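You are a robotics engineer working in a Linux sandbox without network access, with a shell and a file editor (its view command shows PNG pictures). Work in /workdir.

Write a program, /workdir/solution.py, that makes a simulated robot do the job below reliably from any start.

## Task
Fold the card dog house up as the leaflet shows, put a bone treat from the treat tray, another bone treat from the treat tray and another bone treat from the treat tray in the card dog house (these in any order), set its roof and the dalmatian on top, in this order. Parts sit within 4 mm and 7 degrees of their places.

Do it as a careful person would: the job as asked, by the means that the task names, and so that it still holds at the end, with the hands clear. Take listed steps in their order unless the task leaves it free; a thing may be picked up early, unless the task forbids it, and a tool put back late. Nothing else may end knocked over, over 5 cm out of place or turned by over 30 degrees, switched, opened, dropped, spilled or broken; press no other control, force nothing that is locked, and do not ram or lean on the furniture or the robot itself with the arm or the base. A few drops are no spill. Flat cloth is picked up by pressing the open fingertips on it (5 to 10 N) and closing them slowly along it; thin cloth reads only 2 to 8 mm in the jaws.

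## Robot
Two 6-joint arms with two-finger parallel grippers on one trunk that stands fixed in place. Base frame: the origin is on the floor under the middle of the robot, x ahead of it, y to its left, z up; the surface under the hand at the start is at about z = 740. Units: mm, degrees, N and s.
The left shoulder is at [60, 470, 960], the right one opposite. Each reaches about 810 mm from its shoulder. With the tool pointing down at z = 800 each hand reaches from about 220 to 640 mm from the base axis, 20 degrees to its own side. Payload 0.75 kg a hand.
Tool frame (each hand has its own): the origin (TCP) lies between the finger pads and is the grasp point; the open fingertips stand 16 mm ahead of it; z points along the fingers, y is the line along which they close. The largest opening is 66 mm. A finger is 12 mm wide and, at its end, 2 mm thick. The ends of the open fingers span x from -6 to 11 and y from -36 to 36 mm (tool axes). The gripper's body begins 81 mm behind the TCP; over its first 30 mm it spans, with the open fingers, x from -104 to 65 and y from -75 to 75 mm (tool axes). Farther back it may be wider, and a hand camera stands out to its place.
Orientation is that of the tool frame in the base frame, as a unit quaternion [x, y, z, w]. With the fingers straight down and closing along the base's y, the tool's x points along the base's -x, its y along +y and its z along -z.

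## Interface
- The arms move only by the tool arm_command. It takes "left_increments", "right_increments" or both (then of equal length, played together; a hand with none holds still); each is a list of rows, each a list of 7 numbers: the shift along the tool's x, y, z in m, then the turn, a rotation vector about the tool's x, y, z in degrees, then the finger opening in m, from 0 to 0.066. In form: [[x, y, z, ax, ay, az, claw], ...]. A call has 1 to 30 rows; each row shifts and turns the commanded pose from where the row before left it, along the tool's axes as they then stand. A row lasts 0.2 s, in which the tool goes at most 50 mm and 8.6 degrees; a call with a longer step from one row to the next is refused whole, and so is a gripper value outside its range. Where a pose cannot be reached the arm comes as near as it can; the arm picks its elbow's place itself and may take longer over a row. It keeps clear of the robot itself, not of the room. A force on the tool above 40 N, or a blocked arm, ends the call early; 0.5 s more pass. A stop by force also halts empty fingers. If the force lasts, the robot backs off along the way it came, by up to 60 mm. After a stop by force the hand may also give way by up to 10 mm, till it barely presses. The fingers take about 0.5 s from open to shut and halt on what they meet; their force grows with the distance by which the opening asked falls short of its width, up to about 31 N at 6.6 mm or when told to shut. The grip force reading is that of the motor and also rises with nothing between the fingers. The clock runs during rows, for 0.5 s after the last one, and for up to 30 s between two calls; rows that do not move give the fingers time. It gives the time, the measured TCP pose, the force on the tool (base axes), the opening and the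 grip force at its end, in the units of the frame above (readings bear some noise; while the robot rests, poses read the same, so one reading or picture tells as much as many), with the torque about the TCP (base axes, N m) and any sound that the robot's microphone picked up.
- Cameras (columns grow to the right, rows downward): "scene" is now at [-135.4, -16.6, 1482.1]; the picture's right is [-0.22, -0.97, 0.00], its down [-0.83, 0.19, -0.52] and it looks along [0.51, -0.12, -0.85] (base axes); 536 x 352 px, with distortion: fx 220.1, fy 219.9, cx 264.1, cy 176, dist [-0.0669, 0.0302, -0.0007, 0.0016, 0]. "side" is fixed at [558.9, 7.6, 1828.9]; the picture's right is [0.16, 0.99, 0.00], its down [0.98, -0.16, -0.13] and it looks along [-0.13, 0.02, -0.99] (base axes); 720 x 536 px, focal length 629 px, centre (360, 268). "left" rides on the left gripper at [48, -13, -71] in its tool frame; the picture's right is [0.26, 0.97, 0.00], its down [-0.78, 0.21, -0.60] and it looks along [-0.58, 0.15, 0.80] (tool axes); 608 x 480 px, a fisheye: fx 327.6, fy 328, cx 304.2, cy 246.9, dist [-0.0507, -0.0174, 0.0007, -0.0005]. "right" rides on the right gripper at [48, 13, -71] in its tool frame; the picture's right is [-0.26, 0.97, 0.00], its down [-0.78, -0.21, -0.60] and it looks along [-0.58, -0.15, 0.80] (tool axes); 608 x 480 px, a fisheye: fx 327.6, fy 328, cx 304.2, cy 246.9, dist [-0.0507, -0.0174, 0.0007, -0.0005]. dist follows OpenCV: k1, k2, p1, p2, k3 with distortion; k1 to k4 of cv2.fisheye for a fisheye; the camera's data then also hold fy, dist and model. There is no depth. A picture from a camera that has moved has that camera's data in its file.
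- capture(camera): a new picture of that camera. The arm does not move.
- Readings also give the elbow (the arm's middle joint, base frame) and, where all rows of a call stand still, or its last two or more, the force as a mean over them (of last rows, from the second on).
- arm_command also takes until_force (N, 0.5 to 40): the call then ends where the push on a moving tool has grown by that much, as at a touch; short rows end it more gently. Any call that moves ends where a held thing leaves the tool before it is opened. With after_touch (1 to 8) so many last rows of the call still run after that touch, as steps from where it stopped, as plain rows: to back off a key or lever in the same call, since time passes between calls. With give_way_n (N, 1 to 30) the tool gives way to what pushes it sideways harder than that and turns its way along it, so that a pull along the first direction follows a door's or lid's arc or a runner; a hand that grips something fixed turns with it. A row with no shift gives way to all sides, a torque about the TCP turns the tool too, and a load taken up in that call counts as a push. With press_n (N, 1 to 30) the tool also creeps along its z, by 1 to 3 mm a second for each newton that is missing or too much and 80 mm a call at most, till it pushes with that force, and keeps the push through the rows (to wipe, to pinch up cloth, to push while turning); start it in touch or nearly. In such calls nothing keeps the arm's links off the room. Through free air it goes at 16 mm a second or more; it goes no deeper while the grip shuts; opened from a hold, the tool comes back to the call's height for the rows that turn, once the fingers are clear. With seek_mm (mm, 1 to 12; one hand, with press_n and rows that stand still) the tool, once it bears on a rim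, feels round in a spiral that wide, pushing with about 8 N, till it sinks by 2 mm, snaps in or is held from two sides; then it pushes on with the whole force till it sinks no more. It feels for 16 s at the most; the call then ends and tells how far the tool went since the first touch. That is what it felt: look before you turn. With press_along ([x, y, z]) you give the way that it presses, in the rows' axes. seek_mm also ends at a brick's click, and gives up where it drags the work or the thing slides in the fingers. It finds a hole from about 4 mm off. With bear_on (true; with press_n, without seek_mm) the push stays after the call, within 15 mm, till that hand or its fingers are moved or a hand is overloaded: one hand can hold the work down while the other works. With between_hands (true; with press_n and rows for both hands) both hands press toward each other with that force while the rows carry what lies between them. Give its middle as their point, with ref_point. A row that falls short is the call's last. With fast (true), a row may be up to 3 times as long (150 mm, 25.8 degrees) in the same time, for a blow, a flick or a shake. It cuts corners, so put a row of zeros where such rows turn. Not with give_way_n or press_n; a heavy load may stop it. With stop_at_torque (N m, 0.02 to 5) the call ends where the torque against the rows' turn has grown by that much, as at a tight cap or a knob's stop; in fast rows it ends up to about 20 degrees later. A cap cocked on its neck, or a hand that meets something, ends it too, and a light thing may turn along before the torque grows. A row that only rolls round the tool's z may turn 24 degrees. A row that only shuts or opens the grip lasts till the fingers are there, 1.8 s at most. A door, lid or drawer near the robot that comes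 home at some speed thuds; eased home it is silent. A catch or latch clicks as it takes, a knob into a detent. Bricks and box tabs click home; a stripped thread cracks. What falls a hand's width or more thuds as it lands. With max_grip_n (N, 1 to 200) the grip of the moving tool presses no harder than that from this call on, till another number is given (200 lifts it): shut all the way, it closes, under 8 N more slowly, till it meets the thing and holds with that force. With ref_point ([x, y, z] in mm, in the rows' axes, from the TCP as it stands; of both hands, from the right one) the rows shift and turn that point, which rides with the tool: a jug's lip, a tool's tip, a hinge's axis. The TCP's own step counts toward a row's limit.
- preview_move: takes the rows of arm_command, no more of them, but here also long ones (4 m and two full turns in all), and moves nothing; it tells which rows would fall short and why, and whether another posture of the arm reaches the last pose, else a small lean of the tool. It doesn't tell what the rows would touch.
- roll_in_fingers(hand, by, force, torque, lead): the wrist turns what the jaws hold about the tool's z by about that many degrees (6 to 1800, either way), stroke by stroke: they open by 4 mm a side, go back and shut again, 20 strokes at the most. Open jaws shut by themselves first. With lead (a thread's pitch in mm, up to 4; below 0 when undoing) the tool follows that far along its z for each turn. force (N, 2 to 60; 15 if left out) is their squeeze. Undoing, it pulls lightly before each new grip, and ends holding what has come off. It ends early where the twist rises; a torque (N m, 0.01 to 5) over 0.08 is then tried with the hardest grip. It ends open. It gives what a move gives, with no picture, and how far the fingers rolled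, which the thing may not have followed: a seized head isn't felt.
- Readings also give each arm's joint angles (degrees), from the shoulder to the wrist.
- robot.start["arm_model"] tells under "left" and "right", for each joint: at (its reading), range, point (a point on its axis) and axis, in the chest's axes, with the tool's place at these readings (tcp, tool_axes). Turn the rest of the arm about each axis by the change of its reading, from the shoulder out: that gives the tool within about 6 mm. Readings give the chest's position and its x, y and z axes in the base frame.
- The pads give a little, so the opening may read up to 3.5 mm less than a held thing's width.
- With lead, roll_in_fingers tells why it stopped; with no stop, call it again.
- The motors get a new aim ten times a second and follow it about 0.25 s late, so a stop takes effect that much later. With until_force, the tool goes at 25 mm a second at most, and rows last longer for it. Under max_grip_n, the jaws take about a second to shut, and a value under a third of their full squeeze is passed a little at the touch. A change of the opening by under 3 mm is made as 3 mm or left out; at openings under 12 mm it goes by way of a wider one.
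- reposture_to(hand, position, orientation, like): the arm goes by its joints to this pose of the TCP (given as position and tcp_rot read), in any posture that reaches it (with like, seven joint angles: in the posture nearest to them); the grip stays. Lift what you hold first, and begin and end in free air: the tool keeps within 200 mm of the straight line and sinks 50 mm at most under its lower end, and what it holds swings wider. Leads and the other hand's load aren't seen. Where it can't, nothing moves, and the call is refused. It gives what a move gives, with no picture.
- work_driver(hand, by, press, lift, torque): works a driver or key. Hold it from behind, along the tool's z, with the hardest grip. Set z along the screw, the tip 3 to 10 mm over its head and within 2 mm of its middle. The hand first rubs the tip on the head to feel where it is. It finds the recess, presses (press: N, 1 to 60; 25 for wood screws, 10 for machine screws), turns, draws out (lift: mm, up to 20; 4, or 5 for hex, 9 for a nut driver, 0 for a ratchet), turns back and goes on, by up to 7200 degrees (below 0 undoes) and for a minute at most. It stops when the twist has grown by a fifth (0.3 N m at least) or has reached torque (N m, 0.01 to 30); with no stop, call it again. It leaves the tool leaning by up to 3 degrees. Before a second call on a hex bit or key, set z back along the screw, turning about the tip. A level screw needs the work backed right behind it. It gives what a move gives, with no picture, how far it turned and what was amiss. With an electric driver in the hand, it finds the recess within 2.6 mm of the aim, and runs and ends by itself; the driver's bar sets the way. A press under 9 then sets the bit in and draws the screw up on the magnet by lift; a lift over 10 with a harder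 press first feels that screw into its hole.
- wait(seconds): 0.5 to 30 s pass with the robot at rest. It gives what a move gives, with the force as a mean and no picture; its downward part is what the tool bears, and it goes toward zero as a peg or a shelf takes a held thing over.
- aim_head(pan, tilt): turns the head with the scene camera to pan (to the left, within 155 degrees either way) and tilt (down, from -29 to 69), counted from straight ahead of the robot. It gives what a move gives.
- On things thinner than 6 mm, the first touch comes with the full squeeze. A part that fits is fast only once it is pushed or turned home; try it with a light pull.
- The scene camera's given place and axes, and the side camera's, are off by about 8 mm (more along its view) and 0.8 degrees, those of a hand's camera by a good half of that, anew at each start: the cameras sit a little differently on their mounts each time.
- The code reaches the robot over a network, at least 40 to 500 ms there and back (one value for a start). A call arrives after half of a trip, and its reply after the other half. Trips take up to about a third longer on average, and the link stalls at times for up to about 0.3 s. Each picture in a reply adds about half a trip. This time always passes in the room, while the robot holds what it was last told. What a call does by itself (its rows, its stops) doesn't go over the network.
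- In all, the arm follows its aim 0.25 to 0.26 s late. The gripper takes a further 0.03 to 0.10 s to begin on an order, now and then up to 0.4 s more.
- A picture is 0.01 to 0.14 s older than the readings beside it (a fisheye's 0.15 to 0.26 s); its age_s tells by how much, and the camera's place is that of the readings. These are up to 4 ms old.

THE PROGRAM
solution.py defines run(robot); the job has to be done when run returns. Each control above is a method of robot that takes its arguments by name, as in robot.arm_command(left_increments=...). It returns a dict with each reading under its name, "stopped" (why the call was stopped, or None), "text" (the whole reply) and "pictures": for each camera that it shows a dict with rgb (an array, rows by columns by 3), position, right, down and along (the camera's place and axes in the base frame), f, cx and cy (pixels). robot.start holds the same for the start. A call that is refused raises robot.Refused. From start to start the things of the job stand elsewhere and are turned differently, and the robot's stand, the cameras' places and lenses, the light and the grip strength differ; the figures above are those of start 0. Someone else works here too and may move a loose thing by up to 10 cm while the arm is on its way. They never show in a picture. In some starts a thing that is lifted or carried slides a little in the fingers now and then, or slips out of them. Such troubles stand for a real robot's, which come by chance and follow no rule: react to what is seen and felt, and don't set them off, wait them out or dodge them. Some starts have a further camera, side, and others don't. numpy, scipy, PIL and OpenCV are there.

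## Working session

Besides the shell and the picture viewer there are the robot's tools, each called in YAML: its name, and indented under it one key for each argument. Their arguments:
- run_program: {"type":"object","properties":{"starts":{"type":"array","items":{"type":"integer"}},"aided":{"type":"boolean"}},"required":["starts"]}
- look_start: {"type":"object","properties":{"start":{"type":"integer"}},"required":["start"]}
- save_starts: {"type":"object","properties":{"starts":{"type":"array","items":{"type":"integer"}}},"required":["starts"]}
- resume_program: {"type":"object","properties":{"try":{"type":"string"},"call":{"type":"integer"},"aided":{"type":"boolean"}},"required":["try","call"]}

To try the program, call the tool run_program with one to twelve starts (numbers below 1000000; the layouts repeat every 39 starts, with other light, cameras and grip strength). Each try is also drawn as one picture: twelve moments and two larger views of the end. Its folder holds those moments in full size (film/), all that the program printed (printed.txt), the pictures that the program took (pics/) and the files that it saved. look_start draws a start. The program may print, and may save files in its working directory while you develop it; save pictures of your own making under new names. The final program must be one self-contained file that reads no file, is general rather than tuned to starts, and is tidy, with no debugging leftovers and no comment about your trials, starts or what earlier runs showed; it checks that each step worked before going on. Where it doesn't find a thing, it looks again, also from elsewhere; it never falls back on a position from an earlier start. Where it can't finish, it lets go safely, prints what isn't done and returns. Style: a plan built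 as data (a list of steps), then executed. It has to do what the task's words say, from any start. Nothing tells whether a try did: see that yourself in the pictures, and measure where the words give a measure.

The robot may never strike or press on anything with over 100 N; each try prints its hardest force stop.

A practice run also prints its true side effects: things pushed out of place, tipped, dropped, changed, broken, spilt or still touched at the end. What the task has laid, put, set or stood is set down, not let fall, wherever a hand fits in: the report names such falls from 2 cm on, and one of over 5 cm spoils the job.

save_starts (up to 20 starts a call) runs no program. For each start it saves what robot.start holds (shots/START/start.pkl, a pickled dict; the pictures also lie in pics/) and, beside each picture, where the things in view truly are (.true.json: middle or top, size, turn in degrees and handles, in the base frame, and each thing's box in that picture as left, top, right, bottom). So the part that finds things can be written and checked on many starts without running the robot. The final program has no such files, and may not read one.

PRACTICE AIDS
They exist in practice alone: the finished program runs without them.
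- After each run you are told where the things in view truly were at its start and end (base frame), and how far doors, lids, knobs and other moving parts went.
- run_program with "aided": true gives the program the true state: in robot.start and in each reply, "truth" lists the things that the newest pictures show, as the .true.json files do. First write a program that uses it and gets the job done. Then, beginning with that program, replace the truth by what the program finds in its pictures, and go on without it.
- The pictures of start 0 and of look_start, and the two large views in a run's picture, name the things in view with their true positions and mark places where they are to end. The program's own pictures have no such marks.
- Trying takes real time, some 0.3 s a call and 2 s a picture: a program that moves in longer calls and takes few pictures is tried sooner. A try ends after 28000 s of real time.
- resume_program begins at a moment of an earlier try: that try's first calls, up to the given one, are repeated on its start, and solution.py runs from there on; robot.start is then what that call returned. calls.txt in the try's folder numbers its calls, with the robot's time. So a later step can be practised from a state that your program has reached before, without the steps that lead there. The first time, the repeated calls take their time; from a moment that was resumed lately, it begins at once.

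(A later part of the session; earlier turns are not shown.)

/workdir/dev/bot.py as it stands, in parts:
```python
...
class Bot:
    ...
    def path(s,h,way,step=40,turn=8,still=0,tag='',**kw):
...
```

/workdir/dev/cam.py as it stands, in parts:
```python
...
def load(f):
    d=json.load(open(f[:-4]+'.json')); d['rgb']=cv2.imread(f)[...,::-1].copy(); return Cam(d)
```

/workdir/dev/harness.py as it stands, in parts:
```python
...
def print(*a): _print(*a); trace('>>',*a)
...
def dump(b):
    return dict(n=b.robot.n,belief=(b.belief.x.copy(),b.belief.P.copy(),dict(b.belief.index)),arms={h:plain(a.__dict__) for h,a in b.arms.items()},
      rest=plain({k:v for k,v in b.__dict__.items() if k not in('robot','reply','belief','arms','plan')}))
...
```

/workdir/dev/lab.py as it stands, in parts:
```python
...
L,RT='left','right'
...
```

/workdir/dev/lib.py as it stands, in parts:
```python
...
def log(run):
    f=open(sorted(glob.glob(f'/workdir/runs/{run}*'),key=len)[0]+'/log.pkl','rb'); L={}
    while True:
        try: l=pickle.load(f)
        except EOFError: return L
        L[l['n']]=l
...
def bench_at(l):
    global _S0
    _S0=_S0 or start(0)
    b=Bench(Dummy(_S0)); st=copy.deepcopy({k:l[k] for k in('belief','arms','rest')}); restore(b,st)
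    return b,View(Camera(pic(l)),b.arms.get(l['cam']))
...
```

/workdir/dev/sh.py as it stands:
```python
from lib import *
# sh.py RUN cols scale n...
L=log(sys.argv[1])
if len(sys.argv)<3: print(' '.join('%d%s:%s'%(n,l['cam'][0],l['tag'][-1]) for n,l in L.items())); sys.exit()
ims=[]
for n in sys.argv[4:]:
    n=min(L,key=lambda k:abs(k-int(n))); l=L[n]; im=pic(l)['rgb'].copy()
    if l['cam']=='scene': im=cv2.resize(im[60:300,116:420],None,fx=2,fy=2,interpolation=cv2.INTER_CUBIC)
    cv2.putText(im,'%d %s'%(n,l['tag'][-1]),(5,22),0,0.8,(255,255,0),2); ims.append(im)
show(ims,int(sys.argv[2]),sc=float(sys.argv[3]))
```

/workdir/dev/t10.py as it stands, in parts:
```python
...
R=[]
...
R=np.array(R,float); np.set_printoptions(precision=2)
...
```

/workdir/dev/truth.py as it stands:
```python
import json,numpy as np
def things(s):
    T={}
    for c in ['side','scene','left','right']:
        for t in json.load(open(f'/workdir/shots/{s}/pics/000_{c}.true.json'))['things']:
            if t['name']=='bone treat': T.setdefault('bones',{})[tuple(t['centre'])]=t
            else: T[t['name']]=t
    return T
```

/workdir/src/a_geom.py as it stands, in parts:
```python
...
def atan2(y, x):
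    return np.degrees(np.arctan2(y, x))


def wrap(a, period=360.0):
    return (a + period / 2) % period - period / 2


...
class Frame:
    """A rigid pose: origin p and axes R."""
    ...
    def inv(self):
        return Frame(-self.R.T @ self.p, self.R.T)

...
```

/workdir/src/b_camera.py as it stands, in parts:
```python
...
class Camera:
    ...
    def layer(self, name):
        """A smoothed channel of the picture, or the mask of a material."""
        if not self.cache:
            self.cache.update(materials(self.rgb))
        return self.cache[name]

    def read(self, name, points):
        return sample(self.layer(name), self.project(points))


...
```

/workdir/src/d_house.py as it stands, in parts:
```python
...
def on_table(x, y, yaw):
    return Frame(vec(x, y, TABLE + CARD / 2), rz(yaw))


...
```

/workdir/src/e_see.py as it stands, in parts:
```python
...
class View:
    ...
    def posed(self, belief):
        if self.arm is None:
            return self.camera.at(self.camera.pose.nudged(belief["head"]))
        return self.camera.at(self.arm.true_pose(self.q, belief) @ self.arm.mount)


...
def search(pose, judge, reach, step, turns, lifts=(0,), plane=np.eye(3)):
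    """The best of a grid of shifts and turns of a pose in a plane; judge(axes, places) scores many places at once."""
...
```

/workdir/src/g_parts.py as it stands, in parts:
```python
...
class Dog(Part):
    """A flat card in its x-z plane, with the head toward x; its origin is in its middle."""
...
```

```bash
cd /workdir; cat runs/041_start60/trace.txt; cut -c1-230 runs/041_start60/forces.txt | tail -32 | sed 's/  */ /g; s/\. / /g; s/\.\]/]/g'
```

```text
MARK s2 58
 #60 survey [397.8 -44.8   8.8] q0.88 room 196 edge 286 err [-0.2 -3.8 -0.2] 
  way ('right', 1, -1, 20) [397.8 -44.8   8.8] [408.  -32.  181.4]
 #71 survey [ 408.1  -28.2 -179.1] q0.81 room 203 edge 286 err [ 0.1 -0.2 -0.1] g+ 93/92 e++ -3/-14
  way ('right', 1, -1, 0) [ 408.1  -28.2 -179.1] [ 408.1  -28.2 -170. ]
 #82 survey [ 405.   -27.7 -170.5] q0.83 room 205 edge 286 err [ 0.  -0.7  0.5] e++ -4/-14
  #108 measure ('gable', -1) 0.8 [96.] err [-2.7  6.   2.7] g- 96/92 e-- -0/-17 e+- -0/-17
  #108 measure ('gable', -1) 6.9 [94.5] err [1.6 3.7 1. ] g- 94/92 e-- -0/-17 e+- -0/-17
STEP 2 raise the second gable True calls 110 clock 228.8 real 116
>> All steps are done.
MARK end 111
#72 carry/travel l F[ 1 -0 -0] |1| p[ 251 402 1001] q[ 20 -29 128 -0 80 18] w66.0 r F[-4 -4 -1] |6| p[ 404 -173 972] q[ 41 23 75 -1 86 -93] w39.8
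#73 carry/travel l F[ 1 -1 -0] |1| p[ 251 402 1001] q[ 20 -29 128 -0 80 18] w66.0 r F[-4 -5 -0] |7| p[410 -83 909] q[ 48 40 57 -2 86 -134] w39.8
#75 bring/carry l F[ 0 -0 -0] |1| p[ 251 402 1001] q[ 20 -29 128 -0 80 18] w66.0 r F[1 1 1] |2| p[412 -80 835] q[ 49 46 63 -2 76 -134] w39.8
#76 bring/carry l F[ 1 -0 -0] |1| p[ 251 402 1001] q[ 20 -29 128 -0 80 18] w66.0 r F[2 2 8] |9| p[411 -80 834] q[ 49 45 64 -2 75 -134] w0.9
#77 bring/carry l F[ 0 0 -0] |1| p[ 251 402 1001] q[ 20 -29 128 -0 80 18] w66.0 r F[-4 -4 5] |7| p[416 -82 834] q[ 48 46 62 -2 77 -143] w0.9
#78 carry/let_go l F[ 1 -0 0] |1| p[ 251 402 1001] q[ 20 -29 128 -0 80 18] w66.0 r F[-2 -2 1] |3| p[416 -82 831] q[ 48 46 62 -2 77 -143] w39.8
#79 let_go/rise l F[ 0 0 -1] |1| p[ 251 402 1001] q[ 20 -29 128 -0 80 18] w66.0 r F[-0 1 -2] |2| p[416 -83 895] q[ 48 42 57 -2 86 -144] w39.8
#80 park/travel l F[ 0 -0 0] |0| p[ 251 402 1001] q[ 20 -29 128 -0 80 18] w66.0 r F[4 2 1] |5| p[ 333 -321 1016] q[ 28 -6 106 0 84 -30] w39.8
#81 park/travel l F[ 1 -1 -1] |1| p[ 251 402 1001] q[ 20 -29 128 -0 80 18] w66.0 r F[3 1 2] |3| p[ 248 -398 1003] q[ 20 -27 127 2 83 17] w39.8
#83 approach/travel l F[ 1 -1 -0] |1| p[ 251 402 1001] q[ 20 -29 128 -0 80 18] w66.0 r F[-2 -4 0] |5| p[299 -68 906] q[ 67 21 94 -21 58 96] w9.7
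#85 hold_flat/approach l F[-0 1 -0] |1| p[ 251 402 1001] q[ 20 -29 128 -0 80 18] w66.0 r F[-0 -0 2] |2| p[302 -65 780] q[ 66 34 99 -27 41 106] w9.7
#87 approach/settle l F[ 0 -1 -0] |1| p[ 251 402 1001] q[ 20 -29 128 -0 80 18] w66.0 r F[0 0 2] |2| p[303 -69 763] q[ 66 36 100 -29 38 108] w9.7
#88 approach/settle l F[ 0 -0 0] |1| p[ 251 402 1001] q[ 20 -29 128 -0 80 18] w66.0 r F[-2 -3 2] |4| p[303 -70 762] q[ 66 36 100 -29 39 107] w9.7
#89 approach/settle l F[1 0 1] |1| p[ 251 402 1001] q[ 20 -29 128 -0 80 18] w66.0 r F[-2 -4 4] |6| p[303 -69 762] q[ 66 37 99 -29 39 107] w9.5
#90 approach/settle l F[0 0 0] |0| p[ 251 402 1001] q[ 20 -29 128 -0 80 18] w66.0 r F[1 2 4] |4| p[303 -69 762] q[ 66 37 99 -29 39 108] w9.7
#91 raise_gable/hold_flat l F[ 0 -1 -0] |1| p[ 251 402 1001] q[ 20 -29 128 -0 80 18] w66.0 r F[-2 -7 34] |35| p[303 -69 762] q[ 66 36 99 -28 38 107] w9.9
#92 approach/travel l F[-3 3 0] |4| p[387 107 899] q[46 28 81 4 68 18] w49.9 r F[-2 -8 32] |33| p[303 -69 762] q[ 66 36 99 -28 38 108] w9.9
#94 lift_gable/approach l F[ 1 -0 1] |2| p[389 108 773] q[46 40 87 5 51 15] w49.9 r F[-1 -7 31] |32| p[303 -69 762] q[ 66 36 99 -28 38 108] w9.9
#96 approach/settle l F[-1 -1 2] |2| p[388 108 758] q[46 42 87 5 49 15] w49.9 r F[-2 -7 32] |33| p[303 -69 762] q[ 66 36 99 -28 38 108] w9.9
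#97 approach/settle l F[1 0 1] |1| p[387 107 758] q[46 42 86 6 49 16] w49.9 r F[-2 -7 32] |33| p[303 -69 762] q[ 66 36 99 -28 38 108] w9.9
#98 approach/settle l F[ 4 -5 -2] |7| p[387 108 758] q[46 42 87 5 49 16] w49.9 r F[-2 -7 32] |33| p[303 -69 762] q[ 66 36 99 -28 38 108] w9.9
#99 raise_gable/lift_gable l F[-7 8 21] |23| p[388 109 757] q[46 42 87 5 49 17] w50.4 r F[-1 -7 29] |30| p[303 -70 761] q[ 66 36 99 -28 38 108] w9.7
#100 lift_gable/stroke l F[ 2 0 -3] |3| p[375 77 811] q[44 36 89 26 50 6] w50.4 r F[ -5 -11 34] |36| p[303 -68 762] q[ 66 36 99 -28 38 108] w10.8
#101 lift_gable/stroke l F[ 6 -4 -4] |8| p[399 64 833] q[41 34 90 38 44 6] w50.2 r F[-2 -6 31] |32| p[303 -69 761] q[ 66 36 99 -28 38 107] w9.9
#103 carry_out/raise_gable l F[-7 10 8] |15| p[414 -43 798] q[50 48 74 35 30 31] w23.5 r F[-1 -6 28] |28| p[304 -69 761] q[ 66 36 99 -28 38 108] w9.7
#104 raise_gable/wait l F[-2 4 3] |6| p[415 -44 795] q[50 48 74 34 30 32] w23.3 r F[-2 -6 28] |29| p[304 -69 762] q[ 66 36 99 -28 38 108] w9.7
#105 carry_out/raise_gable l F[ 5 -4 -2] |6| p[399 54 879] q[42 28 93 41 40 12] w50.2 r F[-0 -6 29] |30| p[304 -69 762] q[ 66 36 99 -28 38 108] w9.7
#106 travel/rise l F[ 0 -1 -4] |4| p[401 54 905] q[42 26 91 38 44 16] w50.2 r F[-1 -5 29] |30| p[304 -69 762] q[ 66 36 99 -28 38 108] w9.7
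#107 inspect/travel l F[-4 5 -0] |7| p[425 68 938] q[46 35 62 4 76 54] w66.0 r F[-1 -5 30] |30| p[304 -69 762] q[ 66 36 99 -28 38 108] w9.7
#109 raise_gable/rise l F[-4 4 -1] |6| p[426 68 938] q[47 35 62 3 76 54] w66.0 r F[ 2 3 -0] |4| p[300 -71 762] q[ 66 36 100 -28 39 108] w9.5
#110 raise_gable/rise l F[-3 4 -1] |5| p[426 67 938] q[47 35 62 3 76 54] w66.0 r F[ 0 1 -2] |2| p[297 -70 896] q[ 66 22 94 -20 58 95] w9.7
#111 park/travel l F[ 4 -1 -0] |4| p[ 253 403 1003] q[ 19 -29 128 -0 81 17] w66.0 r F[4 1 0] |4| p[ 249 -396 1005] q[ 20 -27 126 1 84 18] w9.7
```

```bash
cd /workdir/dev; python3 sh.py 040_start59 3 0.7 451 453 458 463 468 473
```

```text
(no output)
```

View /workdir/v/a.png

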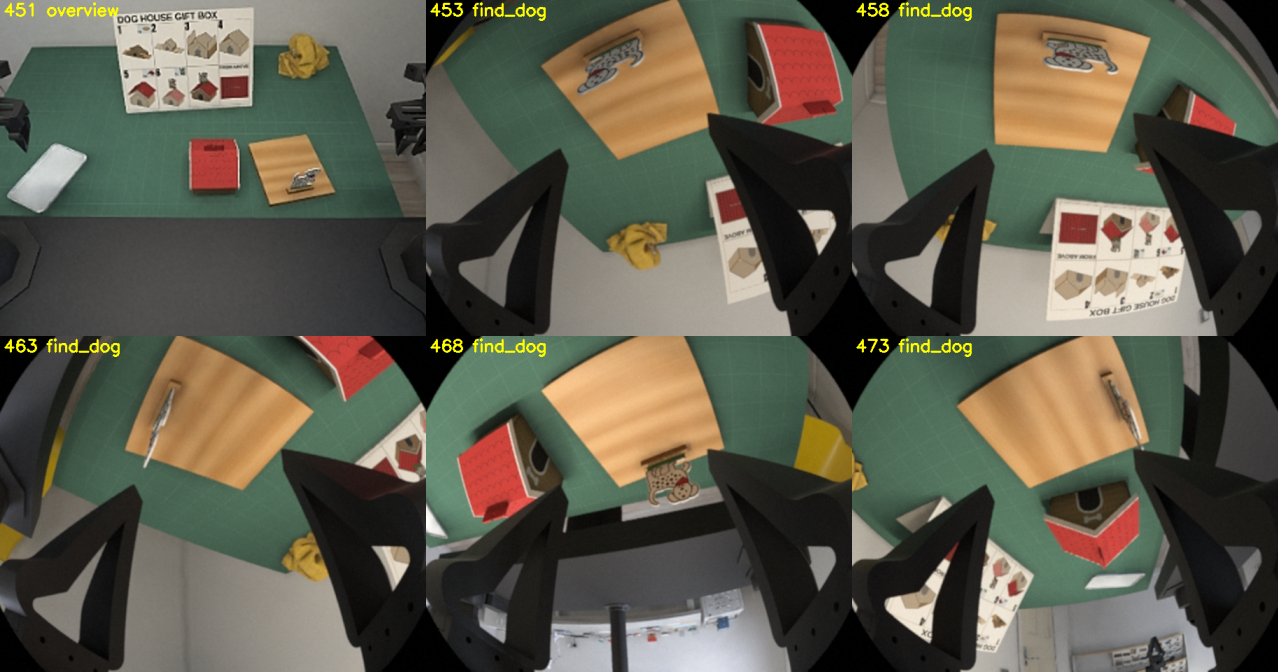

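```bash
cd /workdir/dev; cat > t20.py <<'E'
from lib import *
cases=[]
for d in sorted(glob.glob('/workdir/runs/03[5-9]_*')+glob.glob('/workdir/runs/040_*')):
    r=os.path.basename(d)
    try: L=log(r)
    except Exception as e: continue
    k=0
    for n,l in L.items():
        if l['tag'][-1]=='find_dog':
            k+=1
            T={t['name']:t for t in l['truth']}
            if k%2==1 and k<11 and 'stamped dalmatian' in T: cases.append((r,n,l))
pickle.dump(cases,open('/tmp/dogcases.pkl','wb'))
for r,n,l in cases:
    T={t['name']:t for t in l['truth']}; d=T['stamped dalmatian']; h=T.get('roof holder')
    print(r,n,d['centre'],d['yaw'], h and (on_table(*h['centre'][:2],h['yaw']).inv()(d['centre']),h['size']))
E
python3 t20.py
```

```text
037_start0 438 [379.0, -254.0, 804.0] -85.0 (array([  0.2, -78.3,  63. ]), [186.0, 210.0, 28.0])
038_start0 436 [379.0, -254.0, 804.0] -85.0 (array([  0.2, -78.3,  63. ]), [186.0, 210.0, 28.0])
038_start0 441 [379.0, -254.0, 804.0] -85.0 (array([  0.2, -78.3,  63. ]), [186.0, 210.0, 28.0])
039_start41 448 [276.0, -348.0, 804.0] -93.0 (array([  1.1, -78.1,  63. ]), [186.0, 210.0, 28.0])
039_start43 456 [392.0, -310.0, 804.0] -76.0 (array([  1. , -78.6,  63. ]), [186.0, 210.0, 28.0])
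039_start44 469 [315.0, -306.0, 804.0] -84.0 (array([  0.8, -78.5,  63. ]), [186.0, 210.0, 28.0])
039_start45 464 [289.0, -365.0, 804.0] -99.0 (array([  0.2, -77.9,  63. ]), [186.0, 210.0, 28.0])
039_start46 532 [311.0, -387.0, 804.0] -96.0 (array([  0.2, -78.4,  63. ]), [186.0, 210.0, 28.0])
039_start47 525 [288.0, -403.0, 804.0] -80.0 (array([ -0.6, -78.1,  63. ]), [186.0, 210.0, 28.0])
039_start48 501 [334.0, -348.0, 804.0] -76.0 (array([ -0.7, -77.1,  63. ]), [186.0, 210.0, 28.0])
040_start49 496 [331.0, -338.0, 804.0] -96.0 (array([ -0.8, -78.5,  63. ]), [186.0, 210.0, 28.0])
040_start50 461 [302.0, -423.0, 804.0] -92.0 (array([  0.7, -78. ,  63. ]), [186.0, 210.0, 28.0])
040_start51 481 [399.0, -272.0, 804.0] -76.0 (array([ -0.9, -78.1,  63. ]), [186.0, 210.0, 28.0])
040_start53 474 [280.0, -297.0, 804.0] -97.0 (array([  0.6, -78.5,  63. ]), [186.0, 210.0, 28.0])
040_start54 516 [276.0, -376.0, 804.0] -86.0 (array([  0.6, -77.2,  63. ]), [186.0, 210.0, 28.0])
040_start55 449 [290.0, -385.0, 804.0] -95.0 (array([  0.8, -78.2,  63. ]), [186.0, 210.0, 28.0])
040_start56 463 [268.0, -361.0, 804.0] -93.0 (array([  1.1, -78.1,  63. ]), [186.0, 210.0, 28.0])
040_start57 451 [281.0, -192.0, 804.0] -121.0 (array([  1.1, -77.5,  63. ]), [186.0, 210.0, 28.0])
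040_start58 524 [351.0, -399.0, 804.0] -89.0 (array([  0.6, -78. ,  63. ]), [186.0, 210.0, 28.0])
040_start59 453 [298.0, -247.0, 804.0] -78.0 (array([  0.8, -77.9,  63. ]), [186.0, 210.0, 28.0])
040_start59 458 [298.0, -247.0, 804.0] -78.0 (array([  0.8, -77.9,  63. ]), [186.0, 210.0, 28.0])
040_start59 463 [298.0, -247.0, 804.0] -78.0 (array([  0.8, -77.9,  63. ]), [186.0, 210.0, 28.0])
040_start59 468 [298.0, -247.0, 804.0] -78.0 (array([  0.8, -77.9,  63. ]), [186.0, 210.0, 28.0])
040_start59 473 [298.0, -247.0, 804.0] -78.0 (array([  0.8, -77.9,  63. ]), [186.0, 210.0, 28.0])
```

```bash
cd /workdir/dev; cat > t21.py <<'E'
from lib import *
cases=pickle.load(open('/tmp/dogcases.pkl','rb'))
body=Dog.colours['pale']
board=np.array([(x,y,-52) for x in range(-36,37,12) for y in (-18,18)],float)
def variants(cam):
    rd=lambda name,P,R,pl: cam.read(name,P@R.T+pl).mean(1)
    return dict(old=lambda R,pl: sum(rd(k,P,R,pl) for k,P in Dog.colours.items()),
      new=lambda R,pl: sum(rd(k,P,R,pl) for k,P in Dog.colours.items())+2*rd('contrast',body,R,pl)+2*rd('wood',board,R,pl),
      new2=lambda R,pl: sum(rd(k,P,R,pl)*w for (k,P),w in zip(Dog.colours.items(),(.5,1,1)))+2*rd('contrast',body,R,pl)+1.5*rd('wood',board,R,pl))
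for r,n,l in cases:
    b,v=bench_at(l); cam=v.posed(b.belief); T={t['name']:t for t in l['truth']}; d=T['stamped dalmatian']; h=T['roof holder']
    centre=Frame([*h['centre'][:2],804]); out=[]
    for name,f in variants(cam).items():
        s,p=search(centre,f,130,4,np.arange(-180,180,8))
        def far(R,pl): return np.where(np.linalg.norm(pl[:,0,:2]-d['centre'][:2],axis=1)>35,f(R,pl),0)
        s2,_=search(centre,far,130,6,np.arange(-180,180,12))
        out.append('%s d%3.0f y%4.0f s%.2f/%.2f'%(name,np.linalg.norm(p.p[:2]-d['centre'][:2]),wrap(atan2(p.R[1,0],p.R[0,0])-d['yaw']-0),s,s2))
    print(r,n,' | '.join(out),flush=True)
E
time python3 t21.py
```

```text
037_start0 438 old d227 y  81 s2.52/2.26 | new d 11 y   9 s4.73/3.83 | new2 d 11 y   9 s4.01/3.54
038_start0 436 old d238 y -47 s1.82/1.79 | new d146 y -87 s4.10/4.09 | new2 d146 y -87 s3.76/3.75
038_start0 441 old d  6 y   1 s2.96/2.80 | new d  6 y   1 s5.67/4.70 | new2 d  6 y   1 s4.90/4.09
039_start41 448 old d  2 y   9 s2.02/1.05 | new d  2 y   9 s4.81/3.59 | new2 d  2 y   9 s4.11/3.19
039_start43 456 old d  4 y   0 s1.99/1.17 | new d  4 y   0 s4.57/3.74 | new2 d  4 y   0 s3.76/3.43
039_start44 469 old d  7 y  -8 s2.03/1.29 | new d  9 y   8 s4.92/3.62 | new2 d  9 y   8 s4.17/3.36
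039_start45 464 old d  5 y  -1 s1.98/1.12 | new d  5 y  -1 s4.71/3.63 | new2 d  9 y  -1 s3.96/3.37
039_start46 532 old d  6 y  -4 s2.34/1.15 | new d  6 y  -4 s5.17/3.62 | new2 d  6 y  -4 s4.40/3.29
039_start47 525 old d  9 y   4 s1.91/1.10 | new d 13 y  -4 s4.26/3.63 | new2 d 13 y  -4 s3.50/3.34
039_start48 501 old d  7 y   0 s2.39/1.05 | new d  7 y   0 s5.07/3.70 | new2 d  7 y   0 s4.31/3.30
040_start49 496 old d  5 y  -4 s2.22/1.13 | new d  9 y  -4 s4.72/3.65 | new2 d  9 y  -4 s3.97/3.40
040_start50 461 old d  3 y   0 s2.53/1.20 | new d  3 y   0 s5.37/3.57 | new2 d  3 y   0 s4.63/3.32
040_start51 481 old d  2 y   0 s1.77/1.09 | new d  6 y   8 s4.23/3.61 | new2 d  6 y   8 s3.46/3.36
040_start53 474 old d  2 y  -3 s2.62/1.11 | new d  2 y  -3 s5.33/3.70 | new2 d  2 y  -3 s4.58/3.46
040_start54 516 old d  9 y   2 s1.94/1.07 | new d  9 y   2 s4.44/3.60 | new2 d  9 y   2 s3.68/3.13
040_start55 449 old d  3 y  -5 s2.35/1.65 | new d  3 y  -5 s5.25/3.99 | new2 d  3 y  -5 s4.51/3.43
040_start56 463 old d  4 y   1 s1.83/1.00 | new d  4 y   1 s4.76/3.52 | new2 d  4 y   1 s4.01/3.27
040_start57 451 old d  3 y  -3 s2.11/1.18 | new d  3 y  -3 s5.05/4.15 | new2 d  3 y  -3 s4.25/3.52
040_start58 524 old d  6 y  -3 s1.80/1.10 | new d  6 y  -3 s4.48/3.55 | new2 d  6 y  -3 s3.81/3.36
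040_start59 453 old d146 y 162 s1.93/1.81 | new d  7 y   2 s4.21/3.59 | new2 d  7 y   2 s3.44/3.30
040_start59 458 old d142 y 170 s2.19/2.16 | new d  3 y  -6 s4.44/3.57 | new2 d  3 y  -6 s3.67/3.42
040_start59 463 old d247 y  66 s1.17/1.17 | new d 32 y-174 s4.79/4.76 | new2 d 45 y-174 s3.80/3.78
040_start59 468 old d210 y 162 s1.86/1.79 | new d 25 y -94 s4.40/3.90 | new2 d 25 y -94 s3.85/3.61
040_start59 473 old d145 y 170 s2.23/2.16 | new d 24 y 178 s4.27/4.14 | new2 d145 y 178 s3.95/3.87
real	1m23.087s
user	1m21.822s
sys	0m2.341s
```

```bash
cd /workdir; grep -n -B8 -A12 'not between' runs/040_start51/trace.txt | cut -c1-200; grep -l -i 'slip\|slid\|moved' runs/0[34]*/printed.txt; for s in 49 50 51 53 54 55 56 57 58; do echo == $s; grep -h 'took\|>>' runs/040_start$s/trace.txt | cut -c1-110 | tr '\n' ';'; echo; done
```

```text
64-  #376 inside 1.00 [-32.   4.   5.] [[-2.0, 2.0, 9.0], [114.0, 451.0, 12.0], [115.0, 389.0, 12.0]]
65- #378 survey [ 380.   -14.8 -179. ] q0.94 room 161 edge 238 err [ 5.  -0.8  1. ] 
66-  #390 took left 13.0
67-  #400 inside 2.11 [32.  4.  5.] [[-2.0, 4.0, 9.0], [-36.0, 2.0, 9.0], [114.0, 451.0, 12.0]]
68-STEP 9 put the second treat in True calls 400 clock None real 35
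69-MARK s10 400
70-  #402 inside 2.08 [32.  4.  5.] [[-2.0, 4.0, 9.0], [-36.0, 2.0, 9.0], [115.0, 451.0, 12.0]]
71- #404 survey [ 379.5  -14.7 -179. ] q0.95 room 162 edge 238 err [ 4.5 -0.7  1. ] 
72:>> Trying to put the third treat in: the treat is not between the fingers
73- #418 survey [ 379.8  -13.9 -178.1] q0.93 room 163 edge 238 err [4.8 0.1 1.9] 
74-  #420 inside 2.06 [32.  4.  5.] [[-3.0, 4.0, 9.0], [-37.0, 2.0, 9.0], [137.0, 402.0, 12.0]]
75- #422 survey [ 379.7  -14.5 -178.7] q0.94 room 163 edge 238 err [ 4.7 -0.5  1.3] 
76-  #431 took left 13.0
77-  #442 inside 3.15 [0. 4. 5.] [[-3.0, 5.0, 9.0], [-36.0, 1.0, 9.0], [32.0, 3.0, 9.0]]
78-STEP 10 put the third treat in True calls 442 clock None real 53
79-MARK s11 442
80-  #446 spot r roof True q0.92 rel [-132.4  271.5   70.4] [ -4.5   2.7 103. ] true [-135.  269.   72.] yaw -76 tilt 6
81-  #449 spot r roof True q0.84 rel [-131.7  271.6   70.4] [ -4.5   3.1 103. ] true [-135.  269.   72.] yaw -76 tilt 6
82-  #451 spot r roof True q0.82 rel [-131.6  271.3   70.4] [ -4.5   3.3 103.1] true [-135.  269.   72.] yaw -76 tilt 6
83-  #458 took right 2.5
84-  #464 spot r roof True q0.89 rel [ -0.8  -0.5 166.2] [  -1.1    0.2 -179.9] true [ -2.   0. 166.] yaw 1 tilt 1
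== 49
  #364 took left 13.0;  #389 took left 13.0;  #415 took left 13.0;  #440 took right 2.5;  #476 took right 2.5;  #505 took right 1.4;  #536 took right 1.4;  #561 took right 1.4;>> All steps are done.;
== 50
  #360 took left 13.0;  #387 took left 13.0;  #414 took left 13.0;  #438 took right 2.5;  #471 took right 1.4;>> All steps are done.;
== 51
  #363 took left 13.0;  #390 took left 13.0;>> Trying to put the third treat in: the treat is not between the fingers;  #431 took left 13.0;  #458 took right 2.5;  #493 took right 1.6;  #535 took right 1.6;  #560 took right 1.6;  #599 took right 1.6;>> Trying to set the dalmatian on top: the dalmatian doesn't stay upright;  #636 took right 1.6;  #663 took right 1.6;>> All steps are done.;
== 53
  #308 took left 13.0;  #332 took left 13.0;  #357 took left 13.0;  #383 took right 2.4;  #415 took right 2.2;  #451 took right 2.2;  #483 took right 1.4;>> All steps are done.;
== 54
  #349 took left 12.8;  #373 took left 12.8;  #401 took left 12.8;  #427 took right 2.2;  #461 took right 2.2;  #493 took right 2.2;  #525 took right 1.3;>> All steps are done.;
== 55
  #353 took left 12.9;  #378 took left 12.9;  #402 took left 12.9;  #426 took right 2.4;  #460 took right 1.5;  #492 took right 1.5;  #520 took right 1.5;  #545 took right 1.5;>> Trying to set the dalmatian on top: the dalmatian doesn't stay upright;  #582 took right 1.5;>> All steps are done.;
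== 56
>> Trying to put the first treat in: stopped in row 1 (left hand): the force on the tool passed its limit at 6;  #365 took left 13.0;  #390 took left 13.0;  #416 took left 13.0;  #440 took right 2.2;  #472 took right 1.5;>> All steps are done.;
== 57
  #356 took left 13.0;  #380 took left 12.7;  #404 took left 12.7;  #429 took right 2.4;  #462 took right 1.4;>> All steps are done.;
== 58
  #359 took left 13.0;  #385 took left 13.0;  #409 took left 13.0;  #433 took right 2.6;  #466 took right 2.6;  #501 took right 2.6;  #533 took right 1.7;  #559 took right 1.7;>> All steps are done.;
```

```bash
cd /workdir/dev; cat > t21.py <<'E'
from lib import *
cases=pickle.load(open('/tmp/dogcases.pkl','rb'))
body=Dog.colours['pale']
board=np.array([(x,y,-50) for x in range(-36,37,12) for y in (-16,16)],float)
def variants(cam):
    cam.layer('mat'); cam.cache['speckle']=cv2.GaussianBlur(np.minimum(np.abs(cam.cache['spots'])/0.12,1),(0,0),3)
    rd=lambda name,P,R,pl: cam.read(name,P@R.T+pl).mean(1)
    col=lambda R,pl: sum(rd(k,P,R,pl) for k,P in Dog.colours.items())
    on=lambda R,pl: np.minimum(rd('wood',board,R,pl)/.6,1)
    return dict(A=lambda R,pl: col(R,pl)*on(R,pl), B=lambda R,pl: (col(R,pl)+1.5*rd('speckle',body,R,pl))*on(R,pl),
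       C=lambda R,pl: (col(R,pl)+1)*rd('contrast',body,R,pl)*on(R,pl))
for r,n,l in cases:
    b,v=bench_at(l); cam=v.posed(b.belief); T={t['name']:t for t in l['truth']}; d=T['stamped dalmatian']; h=T['roof holder']
    centre=Frame([*h['centre'][:2],804]); out=[]
    for name,f in variants(cam).items():
        s,p=search(centre,f,130,4,np.arange(-180,180,8))
        def far(R,pl): return np.where(np.linalg.norm(pl[:,0,:2]-d['centre'][:2],axis=1)>35,f(R,pl),0)
        s2,_=search(centre,far,130,6,np.arange(-180,180,12))
        out.append('%s d%3.0f y%4.0f s%.2f/%.2f'%(name,np.linalg.norm(p.p[:2]-d['centre'][:2]),wrap(atan2(p.R[1,0],p.R[0,0])-d['yaw']-0),s,s2))
    print(r,n,' | '.join(out),flush=True)
E
time python3 t21.py
```

```text
037_start0 438 A d 11 y   9 s1.79/1.10 | B d 11 y   9 s2.76/1.89 | C d 11 y   9 s2.35/1.36
038_start0 436 A d 14 y  17 s0.99/0.87 | B d119 y  89 s1.80/1.75 | C d154 y -87 s1.69/1.57
038_start0 441 A d  6 y   1 s2.96/2.34 | B d  6 y   1 s4.13/3.26 | C d  6 y   1 s3.03/1.77
039_start41 448 A d 23 y 177 s1.70/0.95 | B d  5 y   9 s2.65/1.85 | C d  7 y  -7 s2.30/1.23
039_start43 456 A d  4 y   0 s1.89/0.95 | B d  4 y   0 s2.74/1.91 | C d  4 y   0 s1.87/1.43
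039_start44 469 A d  9 y   8 s1.87/1.29 | B d  9 y   8 s2.85/1.86 | C d  9 y   8 s2.56/1.35
039_start45 464 A d  5 y  -1 s1.88/1.12 | B d  5 y  -1 s2.78/1.91 | C d  9 y  -1 s2.34/1.36
039_start46 532 A d  6 y  -4 s2.23/0.96 | B d  6 y  -4 s3.15/1.90 | C d  6 y  -4 s2.68/1.31
039_start47 525 A d  9 y   4 s1.82/0.90 | B d  9 y   4 s2.61/1.74 | C d 13 y  -4 s1.77/1.28
039_start48 501 A d  7 y   0 s2.28/0.95 | B d  7 y   0 s3.14/1.84 | C d  7 y   0 s2.48/1.29
040_start49 496 A d  5 y  -4 s1.89/1.02 | B d  9 y  -4 s2.75/1.90 | C d  9 y  -4 s2.28/1.29
040_start50 461 A d  3 y   0 s2.13/0.95 | B d  6 y   0 s3.02/1.91 | C d  6 y   0 s2.75/1.31
040_start51 481 A d  2 y   0 s1.69/0.95 | B d  6 y   8 s2.54/1.84 | C d  7 y  -8 s1.79/1.34
040_start53 474 A d  2 y  -3 s2.18/0.95 | B d  5 y  -3 s3.10/1.92 | C d  5 y  -3 s2.85/1.29
040_start54 516 A d  9 y   2 s1.85/0.95 | B d  9 y   2 s2.65/1.81 | C d  9 y   2 s1.90/1.22
040_start55 449 A d  6 y  -5 s2.06/1.65 | B d  6 y  -5 s3.08/2.21 | C d  6 y  -5 s2.91/1.34
040_start56 463 A d  4 y   1 s1.74/0.95 | B d  4 y   1 s2.68/1.84 | C d  4 y   1 s2.40/1.26
040_start57 451 A d  3 y  -3 s2.11/1.14 | B d  3 y  -3 s3.04/2.01 | C d  3 y  -3 s2.57/1.54
040_start58 524 A d  6 y  -3 s1.56/0.95 | B d  6 y  13 s2.51/2.02 | C d  6 y  -3 s2.15/1.24
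040_start59 453 A d  3 y  -6 s1.69/0.94 | B d  7 y   2 s2.49/1.81 | C d  1 y  -6 s1.74/1.30
040_start59 458 A d  3 y  -6 s1.91/0.95 | B d  3 y  -6 s2.76/1.91 | C d  3 y  -6 s1.85/1.29
040_start59 463 A d 10 y   2 s1.00/0.95 | B d 32 y-174 s2.10/2.11 | C d 32 y-174 s1.79/1.76
040_start59 468 A d 69 y  58 s1.70/1.62 | B d 69 y  66 s2.66/2.56 | C d191 y   2 s1.58/1.56
040_start59 473 A d190 y 146 s1.44/1.25 | B d190 y 146 s2.12/1.92 | C d143 y  82 s1.48/1.38
real	1m25.964s
user	1m26.869s
sys	0m1.491s
```

```bash
cd /workdir; for s in 53 54 58; do echo == $s; awk '/MARK s11/,/MARK s12/' runs/040_start$s/trace.txt | sed 's/  */ /g; s/\. / /g; s/\.\]/]/g; s/spot //; s/True //'| cut -c1-140 ; done
```

```text
== 53
MARK s11 369
 #373 r roof q0.91 rel [ 84.2 -210.8 71.9] [-1.7 5.8 22.2] true [ 85.8 -214.5 72 ] yaw 22 tilt 6
 #376 r roof q0.85 rel [ 82.3 -211.3 69.3] [-1.6 6 22.1] true [ 85.8 -214.5 72 ] yaw 22 tilt 6
 #378 r roof q0.79 rel [ 82.5 -210.6 69.4] [-1.3 5.9 22.1] true [ 85.8 -214.5 72 ] yaw 22 tilt 6
 #383 took right 2.4
 #389 r roof q0.75 rel [ 1.4 -0 168.5] [-0.2 -0.6 -0.5] true [ 5.1 -2.9 166 ] yaw -1 tilt 1
 #390 l roof q0.81 rel [ 3.1 -0.6 168 ] [ 0.3 -0.8 -0.2] true [ 5.1 -2.9 166 ] yaw -1 tilt 1
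 #392 r roof q0.78 rel [ -0.2 1.3 129.1] [-0 -0.1 0 ] true [ 1 -1 127] yaw -1 tilt 0
 #393 l roof q0.84 rel [ -0 0.9 129.1] [ 0.1 -0.2 -0.1] true [ 1 -1 127] yaw -1 tilt 0
 #398 r roof q0.83 rel [ -1 0.4 110 ] [-0 -0.2 0.1] true [ 0 -2 105] yaw 0 tilt 0
 #399 l roof q0.85 rel [ -2.3 2 109.5] [ 0.5 -0.4 0.7] true [ 0 -2 105] yaw 0 tilt 0
 #403 r roof q0.92 rel [ -3.1 2 103.4] [-0.5 -0.1 1.1] true [ 0 -2 105] yaw 0 tilt 0
 #406 r roof q0.85 rel [ -2 2.2 105.7] [-0.4 -0 0.9] true [ 0 -2 105] yaw 0 tilt 0
 #408 r roof q0.81 rel [ -2.1 2 105.3] [-0.4 -0 0.9] true [ 0 -2 105] yaw 0 tilt 0
 #415 took right 2.2
 #421 r roof q0.80 rel [ -0.4 -2.1 166 ] [ 0.4 0 -0.2] true [ 1.1 -6 164 ] yaw -1 tilt 1
 #422 l roof q0.81 rel [ -0.9 -3.2 165.7] [ 0.8 -0.1 -0.1] true [ 1.1 -6 164 ] yaw -1 tilt 1
 #424 r roof q0.77 rel [ 1.1 0.4 128.3] [-0.1 -0.3 -0.1] true [ 3.1 -2.9 126 ] yaw -1 tilt 0
 #425 l roof q0.85 rel [ 0.4 0.7 128.1] [-0 -0.4 -0.2] true [ 3.1 -2.9 126 ] yaw -1 tilt 1
 #433 r roof q0.83 rel [ -2.1 2.3 109.7] [ 0.2 -0 0.9] true [ 0 -1 105] yaw 0 tilt 0
 #434 l roof q0.85 rel [ -2.5 3.3 109.1] [ 0.7 -0.3 1.5] true [ 0 -1 105] yaw 0 tilt 0
 #438 r roof q0.92 rel [ -4.5 5.5 104.6] [-0.1 -0.5 1.9] true [ 0 -1 105] yaw 0 tilt 0
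 #441 r roof q0.82 rel [ -2.9 4.3 105.9] [-0.2 -0.4 1.6] true [ 0 -1 105] yaw 0 tilt 0
 #443 r roof q0.78 rel [ -3 3.7 105 ] [-0.3 -0.3 1.5] true [ 0 -1 105] yaw 0 tilt 0
 #451 took right 2.2
 #457 r roof q0.79 rel [ 0.5 -0.4 165.1] [ 0.2 -0 -0.2] true [ 3.1 -3.9 163 ] yaw -2 tilt 0
 #458 l roof q0.82 rel [ 0.6 -1.3 165.1] [ 0.5 -0.1 -0.1] true [ 3.1 -3.9 163 ] yaw -2 tilt 0
 #460 r roof q0.78 rel [ 0.6 0.3 131.1] [-0 -0.3 0.2] true [ 3.1 -2.9 129 ] yaw -2 tilt 0
 #461 l roof q0.85 rel [ 0.6 0.2 131 ] [ 0.1 -0.4 0.3] true [ 3.1 -2.9 128 ] yaw -2 tilt 0
 #469 r roof q0.84 rel [ -1.3 0.7 109.6] [0.3 0 1.9] true [ 0.1 -3 105 ] yaw 0 tilt 0
 #470 l roof q0.85 rel [ -2.2 1 109.2] [ 0.8 -0.2 1.1] true [ 0.1 -3 105 ] yaw 0 tilt 0
STEP 11 set the roof on calls 470 clock None real 125
MARK s12 470
== 54
MARK s11 414
 #418 r roof q0.91 rel [ 44.7 -317.7 69.3] [-0.8 5.4 19.1] true [ 45.6 -319.3 72 ] yaw 19 tilt 6
 #421 r roof q0.79 rel [ 43.9 -318.3 69.3] [-0.7 5.6 18.9] true [ 45.6 -319.3 72 ] yaw 19 tilt 6
 #423 r roof q0.81 rel [ 44 -318.4 69.5] [-0.7 5.5 18.9] true [ 45.6 -319.3 72 ] yaw 19 tilt 6
 #427 took right 2.2
 #433 r roof q0.86 rel [ 0.7 2.4 176.3] [ 0.8 -0.9 0.1] true [ 3 2.1 176 ] yaw 0 tilt 1
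 #434 l roof q0.78 rel [ 0.2 1.8 176.3] [ 1 -1 0.3] true [ 3 2.1 176 ] yaw 0 tilt 1
 #436 r roof q0.85 rel [ -1.7 -1.4 127.5] [-0.2 -0 0.1] true [ 0 -1 128] yaw 0 tilt 1
 #437 l roof q0.84 rel [ -1.6 -0.8 127.4] [-0.1 -0 -0.2] true [ 0 -1 128] yaw 0 tilt 1
 #445 r roof q0.90 rel [ -1.7 4.7 105.5] [0.2 0.1 0.3] true [ -0.1 4 105 ] yaw 0 tilt 0
 #446 l roof q0.86 rel [ -4.2 7.4 105.4] [ 0.6 -0.2 -0.8] true [ -0.1 4 105 ] yaw 0 tilt 0
 #450 r roof q0.92 rel [ -4.4 7.9 104.1] [-0.3 -0.5 -0.8] true [ -0.1 4 105 ] yaw 0 tilt 0
 #453 r roof q0.85 rel [ -4.1 7.5 104.5] [-0.2 -0.4 -0.8] true [ -0.1 4 105 ] yaw 0 tilt 0
 #455 r roof q0.83 rel [ -4.3 7.3 103.8] [-0.1 -0.2 -0.8] true [ -0.1 4 105 ] yaw 0 tilt 0
 #461 took right 2.2
 #467 r roof q0.86 rel [ -0.6 -1.2 175.6] [ 0.8 -0.2 0.2] true [ 4.1 -3.9 175 ] yaw 1 tilt 1
 #468 l roof q0.79 rel [ 0.5 -2 175.6] [ 1 -0.2 1.1] true [ 4.1 -3.9 175 ] yaw 1 tilt 1
 #470 r roof q0.85 rel [ 0.3 -3.4 121.3] [-0.4 0.3 -0.3] true [ 4.1 -5.9 121 ] yaw 0 tilt 1
 #471 l roof q0.84 rel [ 0.7 -3.2 121.2] [-0.3 0.2 -0.5] true [ 4.1 -5.9 121 ] yaw 0 tilt 1
 #479 r roof q0.83 rel [ -2.1 5.5 106.7] [ 0.2 0.1 -1.3] true [ 0 0 105] yaw 0 tilt 0
 #480 l roof q0.85 rel [ -6.8 5 106.6] [ 0.5 -0.1 -0.7] true [ 0 0 105] yaw 0 tilt 0
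 #484 r roof q0.92 rel [ -7.9 5 104.2] [-0.5 -0.5 -0.9] true [ 0 0 105] yaw 0 tilt 0
 #487 r roof q0.89 rel [ -7.5 5.1 104.5] [-0.2 -0.3 -0.8] true [ 0 0 105] yaw 0 tilt 0
 #489 r roof q0.84 rel [ -7.5 4.8 104 ] [-0.2 -0.2 -0.8] true [ 0 0 105] yaw 0 tilt 0
 #493 took right 2.2
 #499 r roof q0.83 rel [ -1.3 -1.5 162.8] [0.2 0.1 0.2] true [ 6.2 -6.8 163 ] yaw 1 tilt 0
 #500 l roof q0.80 rel [ 2.1 -5 163.2] [0.4 0.1 1.3] true [ 6.2 -6.8 163 ] yaw 1 tilt 0
 #502 r roof q0.85 rel [ 0.8 -2.5 129.7] [ 0.2 -0.1 0.2] true [ 5.1 -3.8 129 ] yaw 0 tilt 0
 #503 l roof q0.84 rel [ 1.4 -1.3 129.6] [ 0.2 -0.2 -0.4] true [ 5.1 -3.8 128 ] yaw 0 tilt 0
 #511 r roof q0.87 rel [ -3.4 2.5 105.6] [ 0.2 0.2 -0.3] true [ 0 -1 105] yaw 0 tilt 0
 #512 l roof q0.85 rel [ -4.4 2.6 106 ] [ 0.6 -0 -0.3] true [ 0 -1 105] yaw 0 tilt 0
STEP 11 set the roof on calls 512 clock None real 131
MARK s12 512
== 58
MARK s11 420
 #424 r roof q0.92 rel [ 105.3 -277.2 71.5] [-3.4 4.8 67.4] true [ 105.2 -281.8 72 ] yaw 67 tilt 6
 #427 r roof q0.90 rel [ 104.9 -277.5 71.5] [-3.4 4.8 67.3] true [ 105.2 -281.8 72 ] yaw 67 tilt 6
 #429 r roof q0.86 rel [ 104.9 -277.8 71.3] [-3.4 4.8 67.3] true [ 105.2 -281.8 72 ] yaw 67 tilt 6
 #433 took right 2.6
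 #439 r roof q0.84 rel [ 1 -1.4 164.7] [-0.4 -0.1 -0.2] true [ 2.9 -3.1 164 ] yaw 0 tilt 0
 #440 l roof q0.81 rel [ 1.6 -1.8 164 ] [ 0.2 -0.3 0.2] true [ 2.9 -3.1 164 ] yaw 0 tilt 0
 #442 r roof q0.84 rel [ 2.6 -2.2 126.4] [-0.4 -0.4 -0.4] true [ 3.9 -3.1 127 ] yaw -1 tilt 1
 #443 l roof q0.84 rel [ 2.3 -1.8 126.1] [-0.2 -0.5 -0.3] true [ 3.9 -3.1 126 ] yaw -1 tilt 1
 #451 r roof q0.89 rel [ -1.3 0.9 104.9] [ 0.2 -0.4 0.7] true [ 0 0 105] yaw 0 tilt 0
 #452 l roof q0.85 rel [ -7.5 1.9 104.6] [ 0.6 -0.6 1.4] true [ 0 0 105] yaw 0 tilt 0
 #456 r roof q0.92 rel [ -6.8 2.9 104.5] [-0.2 -0.3 1.5] true [ 0 0 105] yaw 0 tilt 0
 #459 r roof q0.89 rel [ -6.8 2.5 104.5] [-0.1 -0.3 1.4] true [ 0 0 105] yaw 0 tilt 0
 #461 r roof q0.87 rel [ -7.2 2.6 103.9] [ 0 -0.2 1.4] true [ 0 0 105] yaw 0 tilt 0
 #466 took right 2.6
 #472 r roof q0.87 rel [ -1.1 -1.9 154.4] [-0.4 0.5 -0.1] true [ 6.9 -4.2 153 ] yaw -1 tilt 1
 #473 l roof q0.82 rel [ 2.8 -2.3 154.4] [-0 0.4 -0 ] true [ 6.9 -4.2 153 ] yaw -1 tilt 1
 #475 r roof q0.87 rel [ 0.2 1.5 128.2] [ 0 -0.3 -0 ] true [ 5 -0.2 127 ] yaw -1 tilt 0
 #476 l roof q0.84 rel [ 1.2 1.3 128.3] [ 0.2 -0.4 -0.2] true [ 5 -0.2 127 ] yaw -1 tilt 0
 #483 r roof q0.87 rel [ -2.7 1.6 108.2] [ 0.3 -0.4 0.9] true [ 0 0 105] yaw 0 tilt 0
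 #484 l roof q0.85 rel [ -6.4 2.5 107.8] [ 0.7 -0.7 1.3] true [ 0 0 105] yaw 0 tilt 0
 #488 r roof q0.92 rel [ -7.2 2.7 104.4] [-0.1 -0.2 1.5] true [ 0 0 105] yaw 0 tilt 0
 #491 r roof q0.88 rel [ -7 2.3 104.6] [-0 -0.2 1.4] true [ 0 0 105] yaw 0 tilt 0
 #493 r roof q0.88 rel [ -7 2.2 104.4] [-0 -0.2 1.3] true [ 0 0 105] yaw 0 tilt 0
 #501 took right 2.6
 #507 r roof q0.87 rel [ -0.7 -0.4 157.6] [ 0.1 0.4 -0.2] true [ 6.9 -3.2 157 ] yaw -2 tilt 1
 #508 l roof q0.81 rel [ 3 -1 157.7] [ 0.4 0.2 -0.6] true [ 6.9 -3.2 157 ] yaw -2 tilt 1
 #510 r roof q0.87 rel [ -0.8 1.1 127.1] [0.3 0.1 0.1] true [ 3 -0.1 126 ] yaw -1 tilt 1
 #511 l roof q0.84 rel [ 0.6 0.5 127.3] [ 0.4 0 -0.1] true [ 3 -0.1 126 ] yaw -1 tilt 1
 #519 r roof q0.87 rel [ -2.3 0.8 108.1] [ 0.4 -0.5 0.9] true [ -1 -1 105] yaw 0 tilt 0
 #520 l roof q0.85 rel [ -3.7 1.3 107.7] [ 0.7 -0.7 1.4] true [ -1 -1 105] yaw 0 tilt 0
STEP 11 set the roof on calls 520 clock None real 129
MARK s12 520
```

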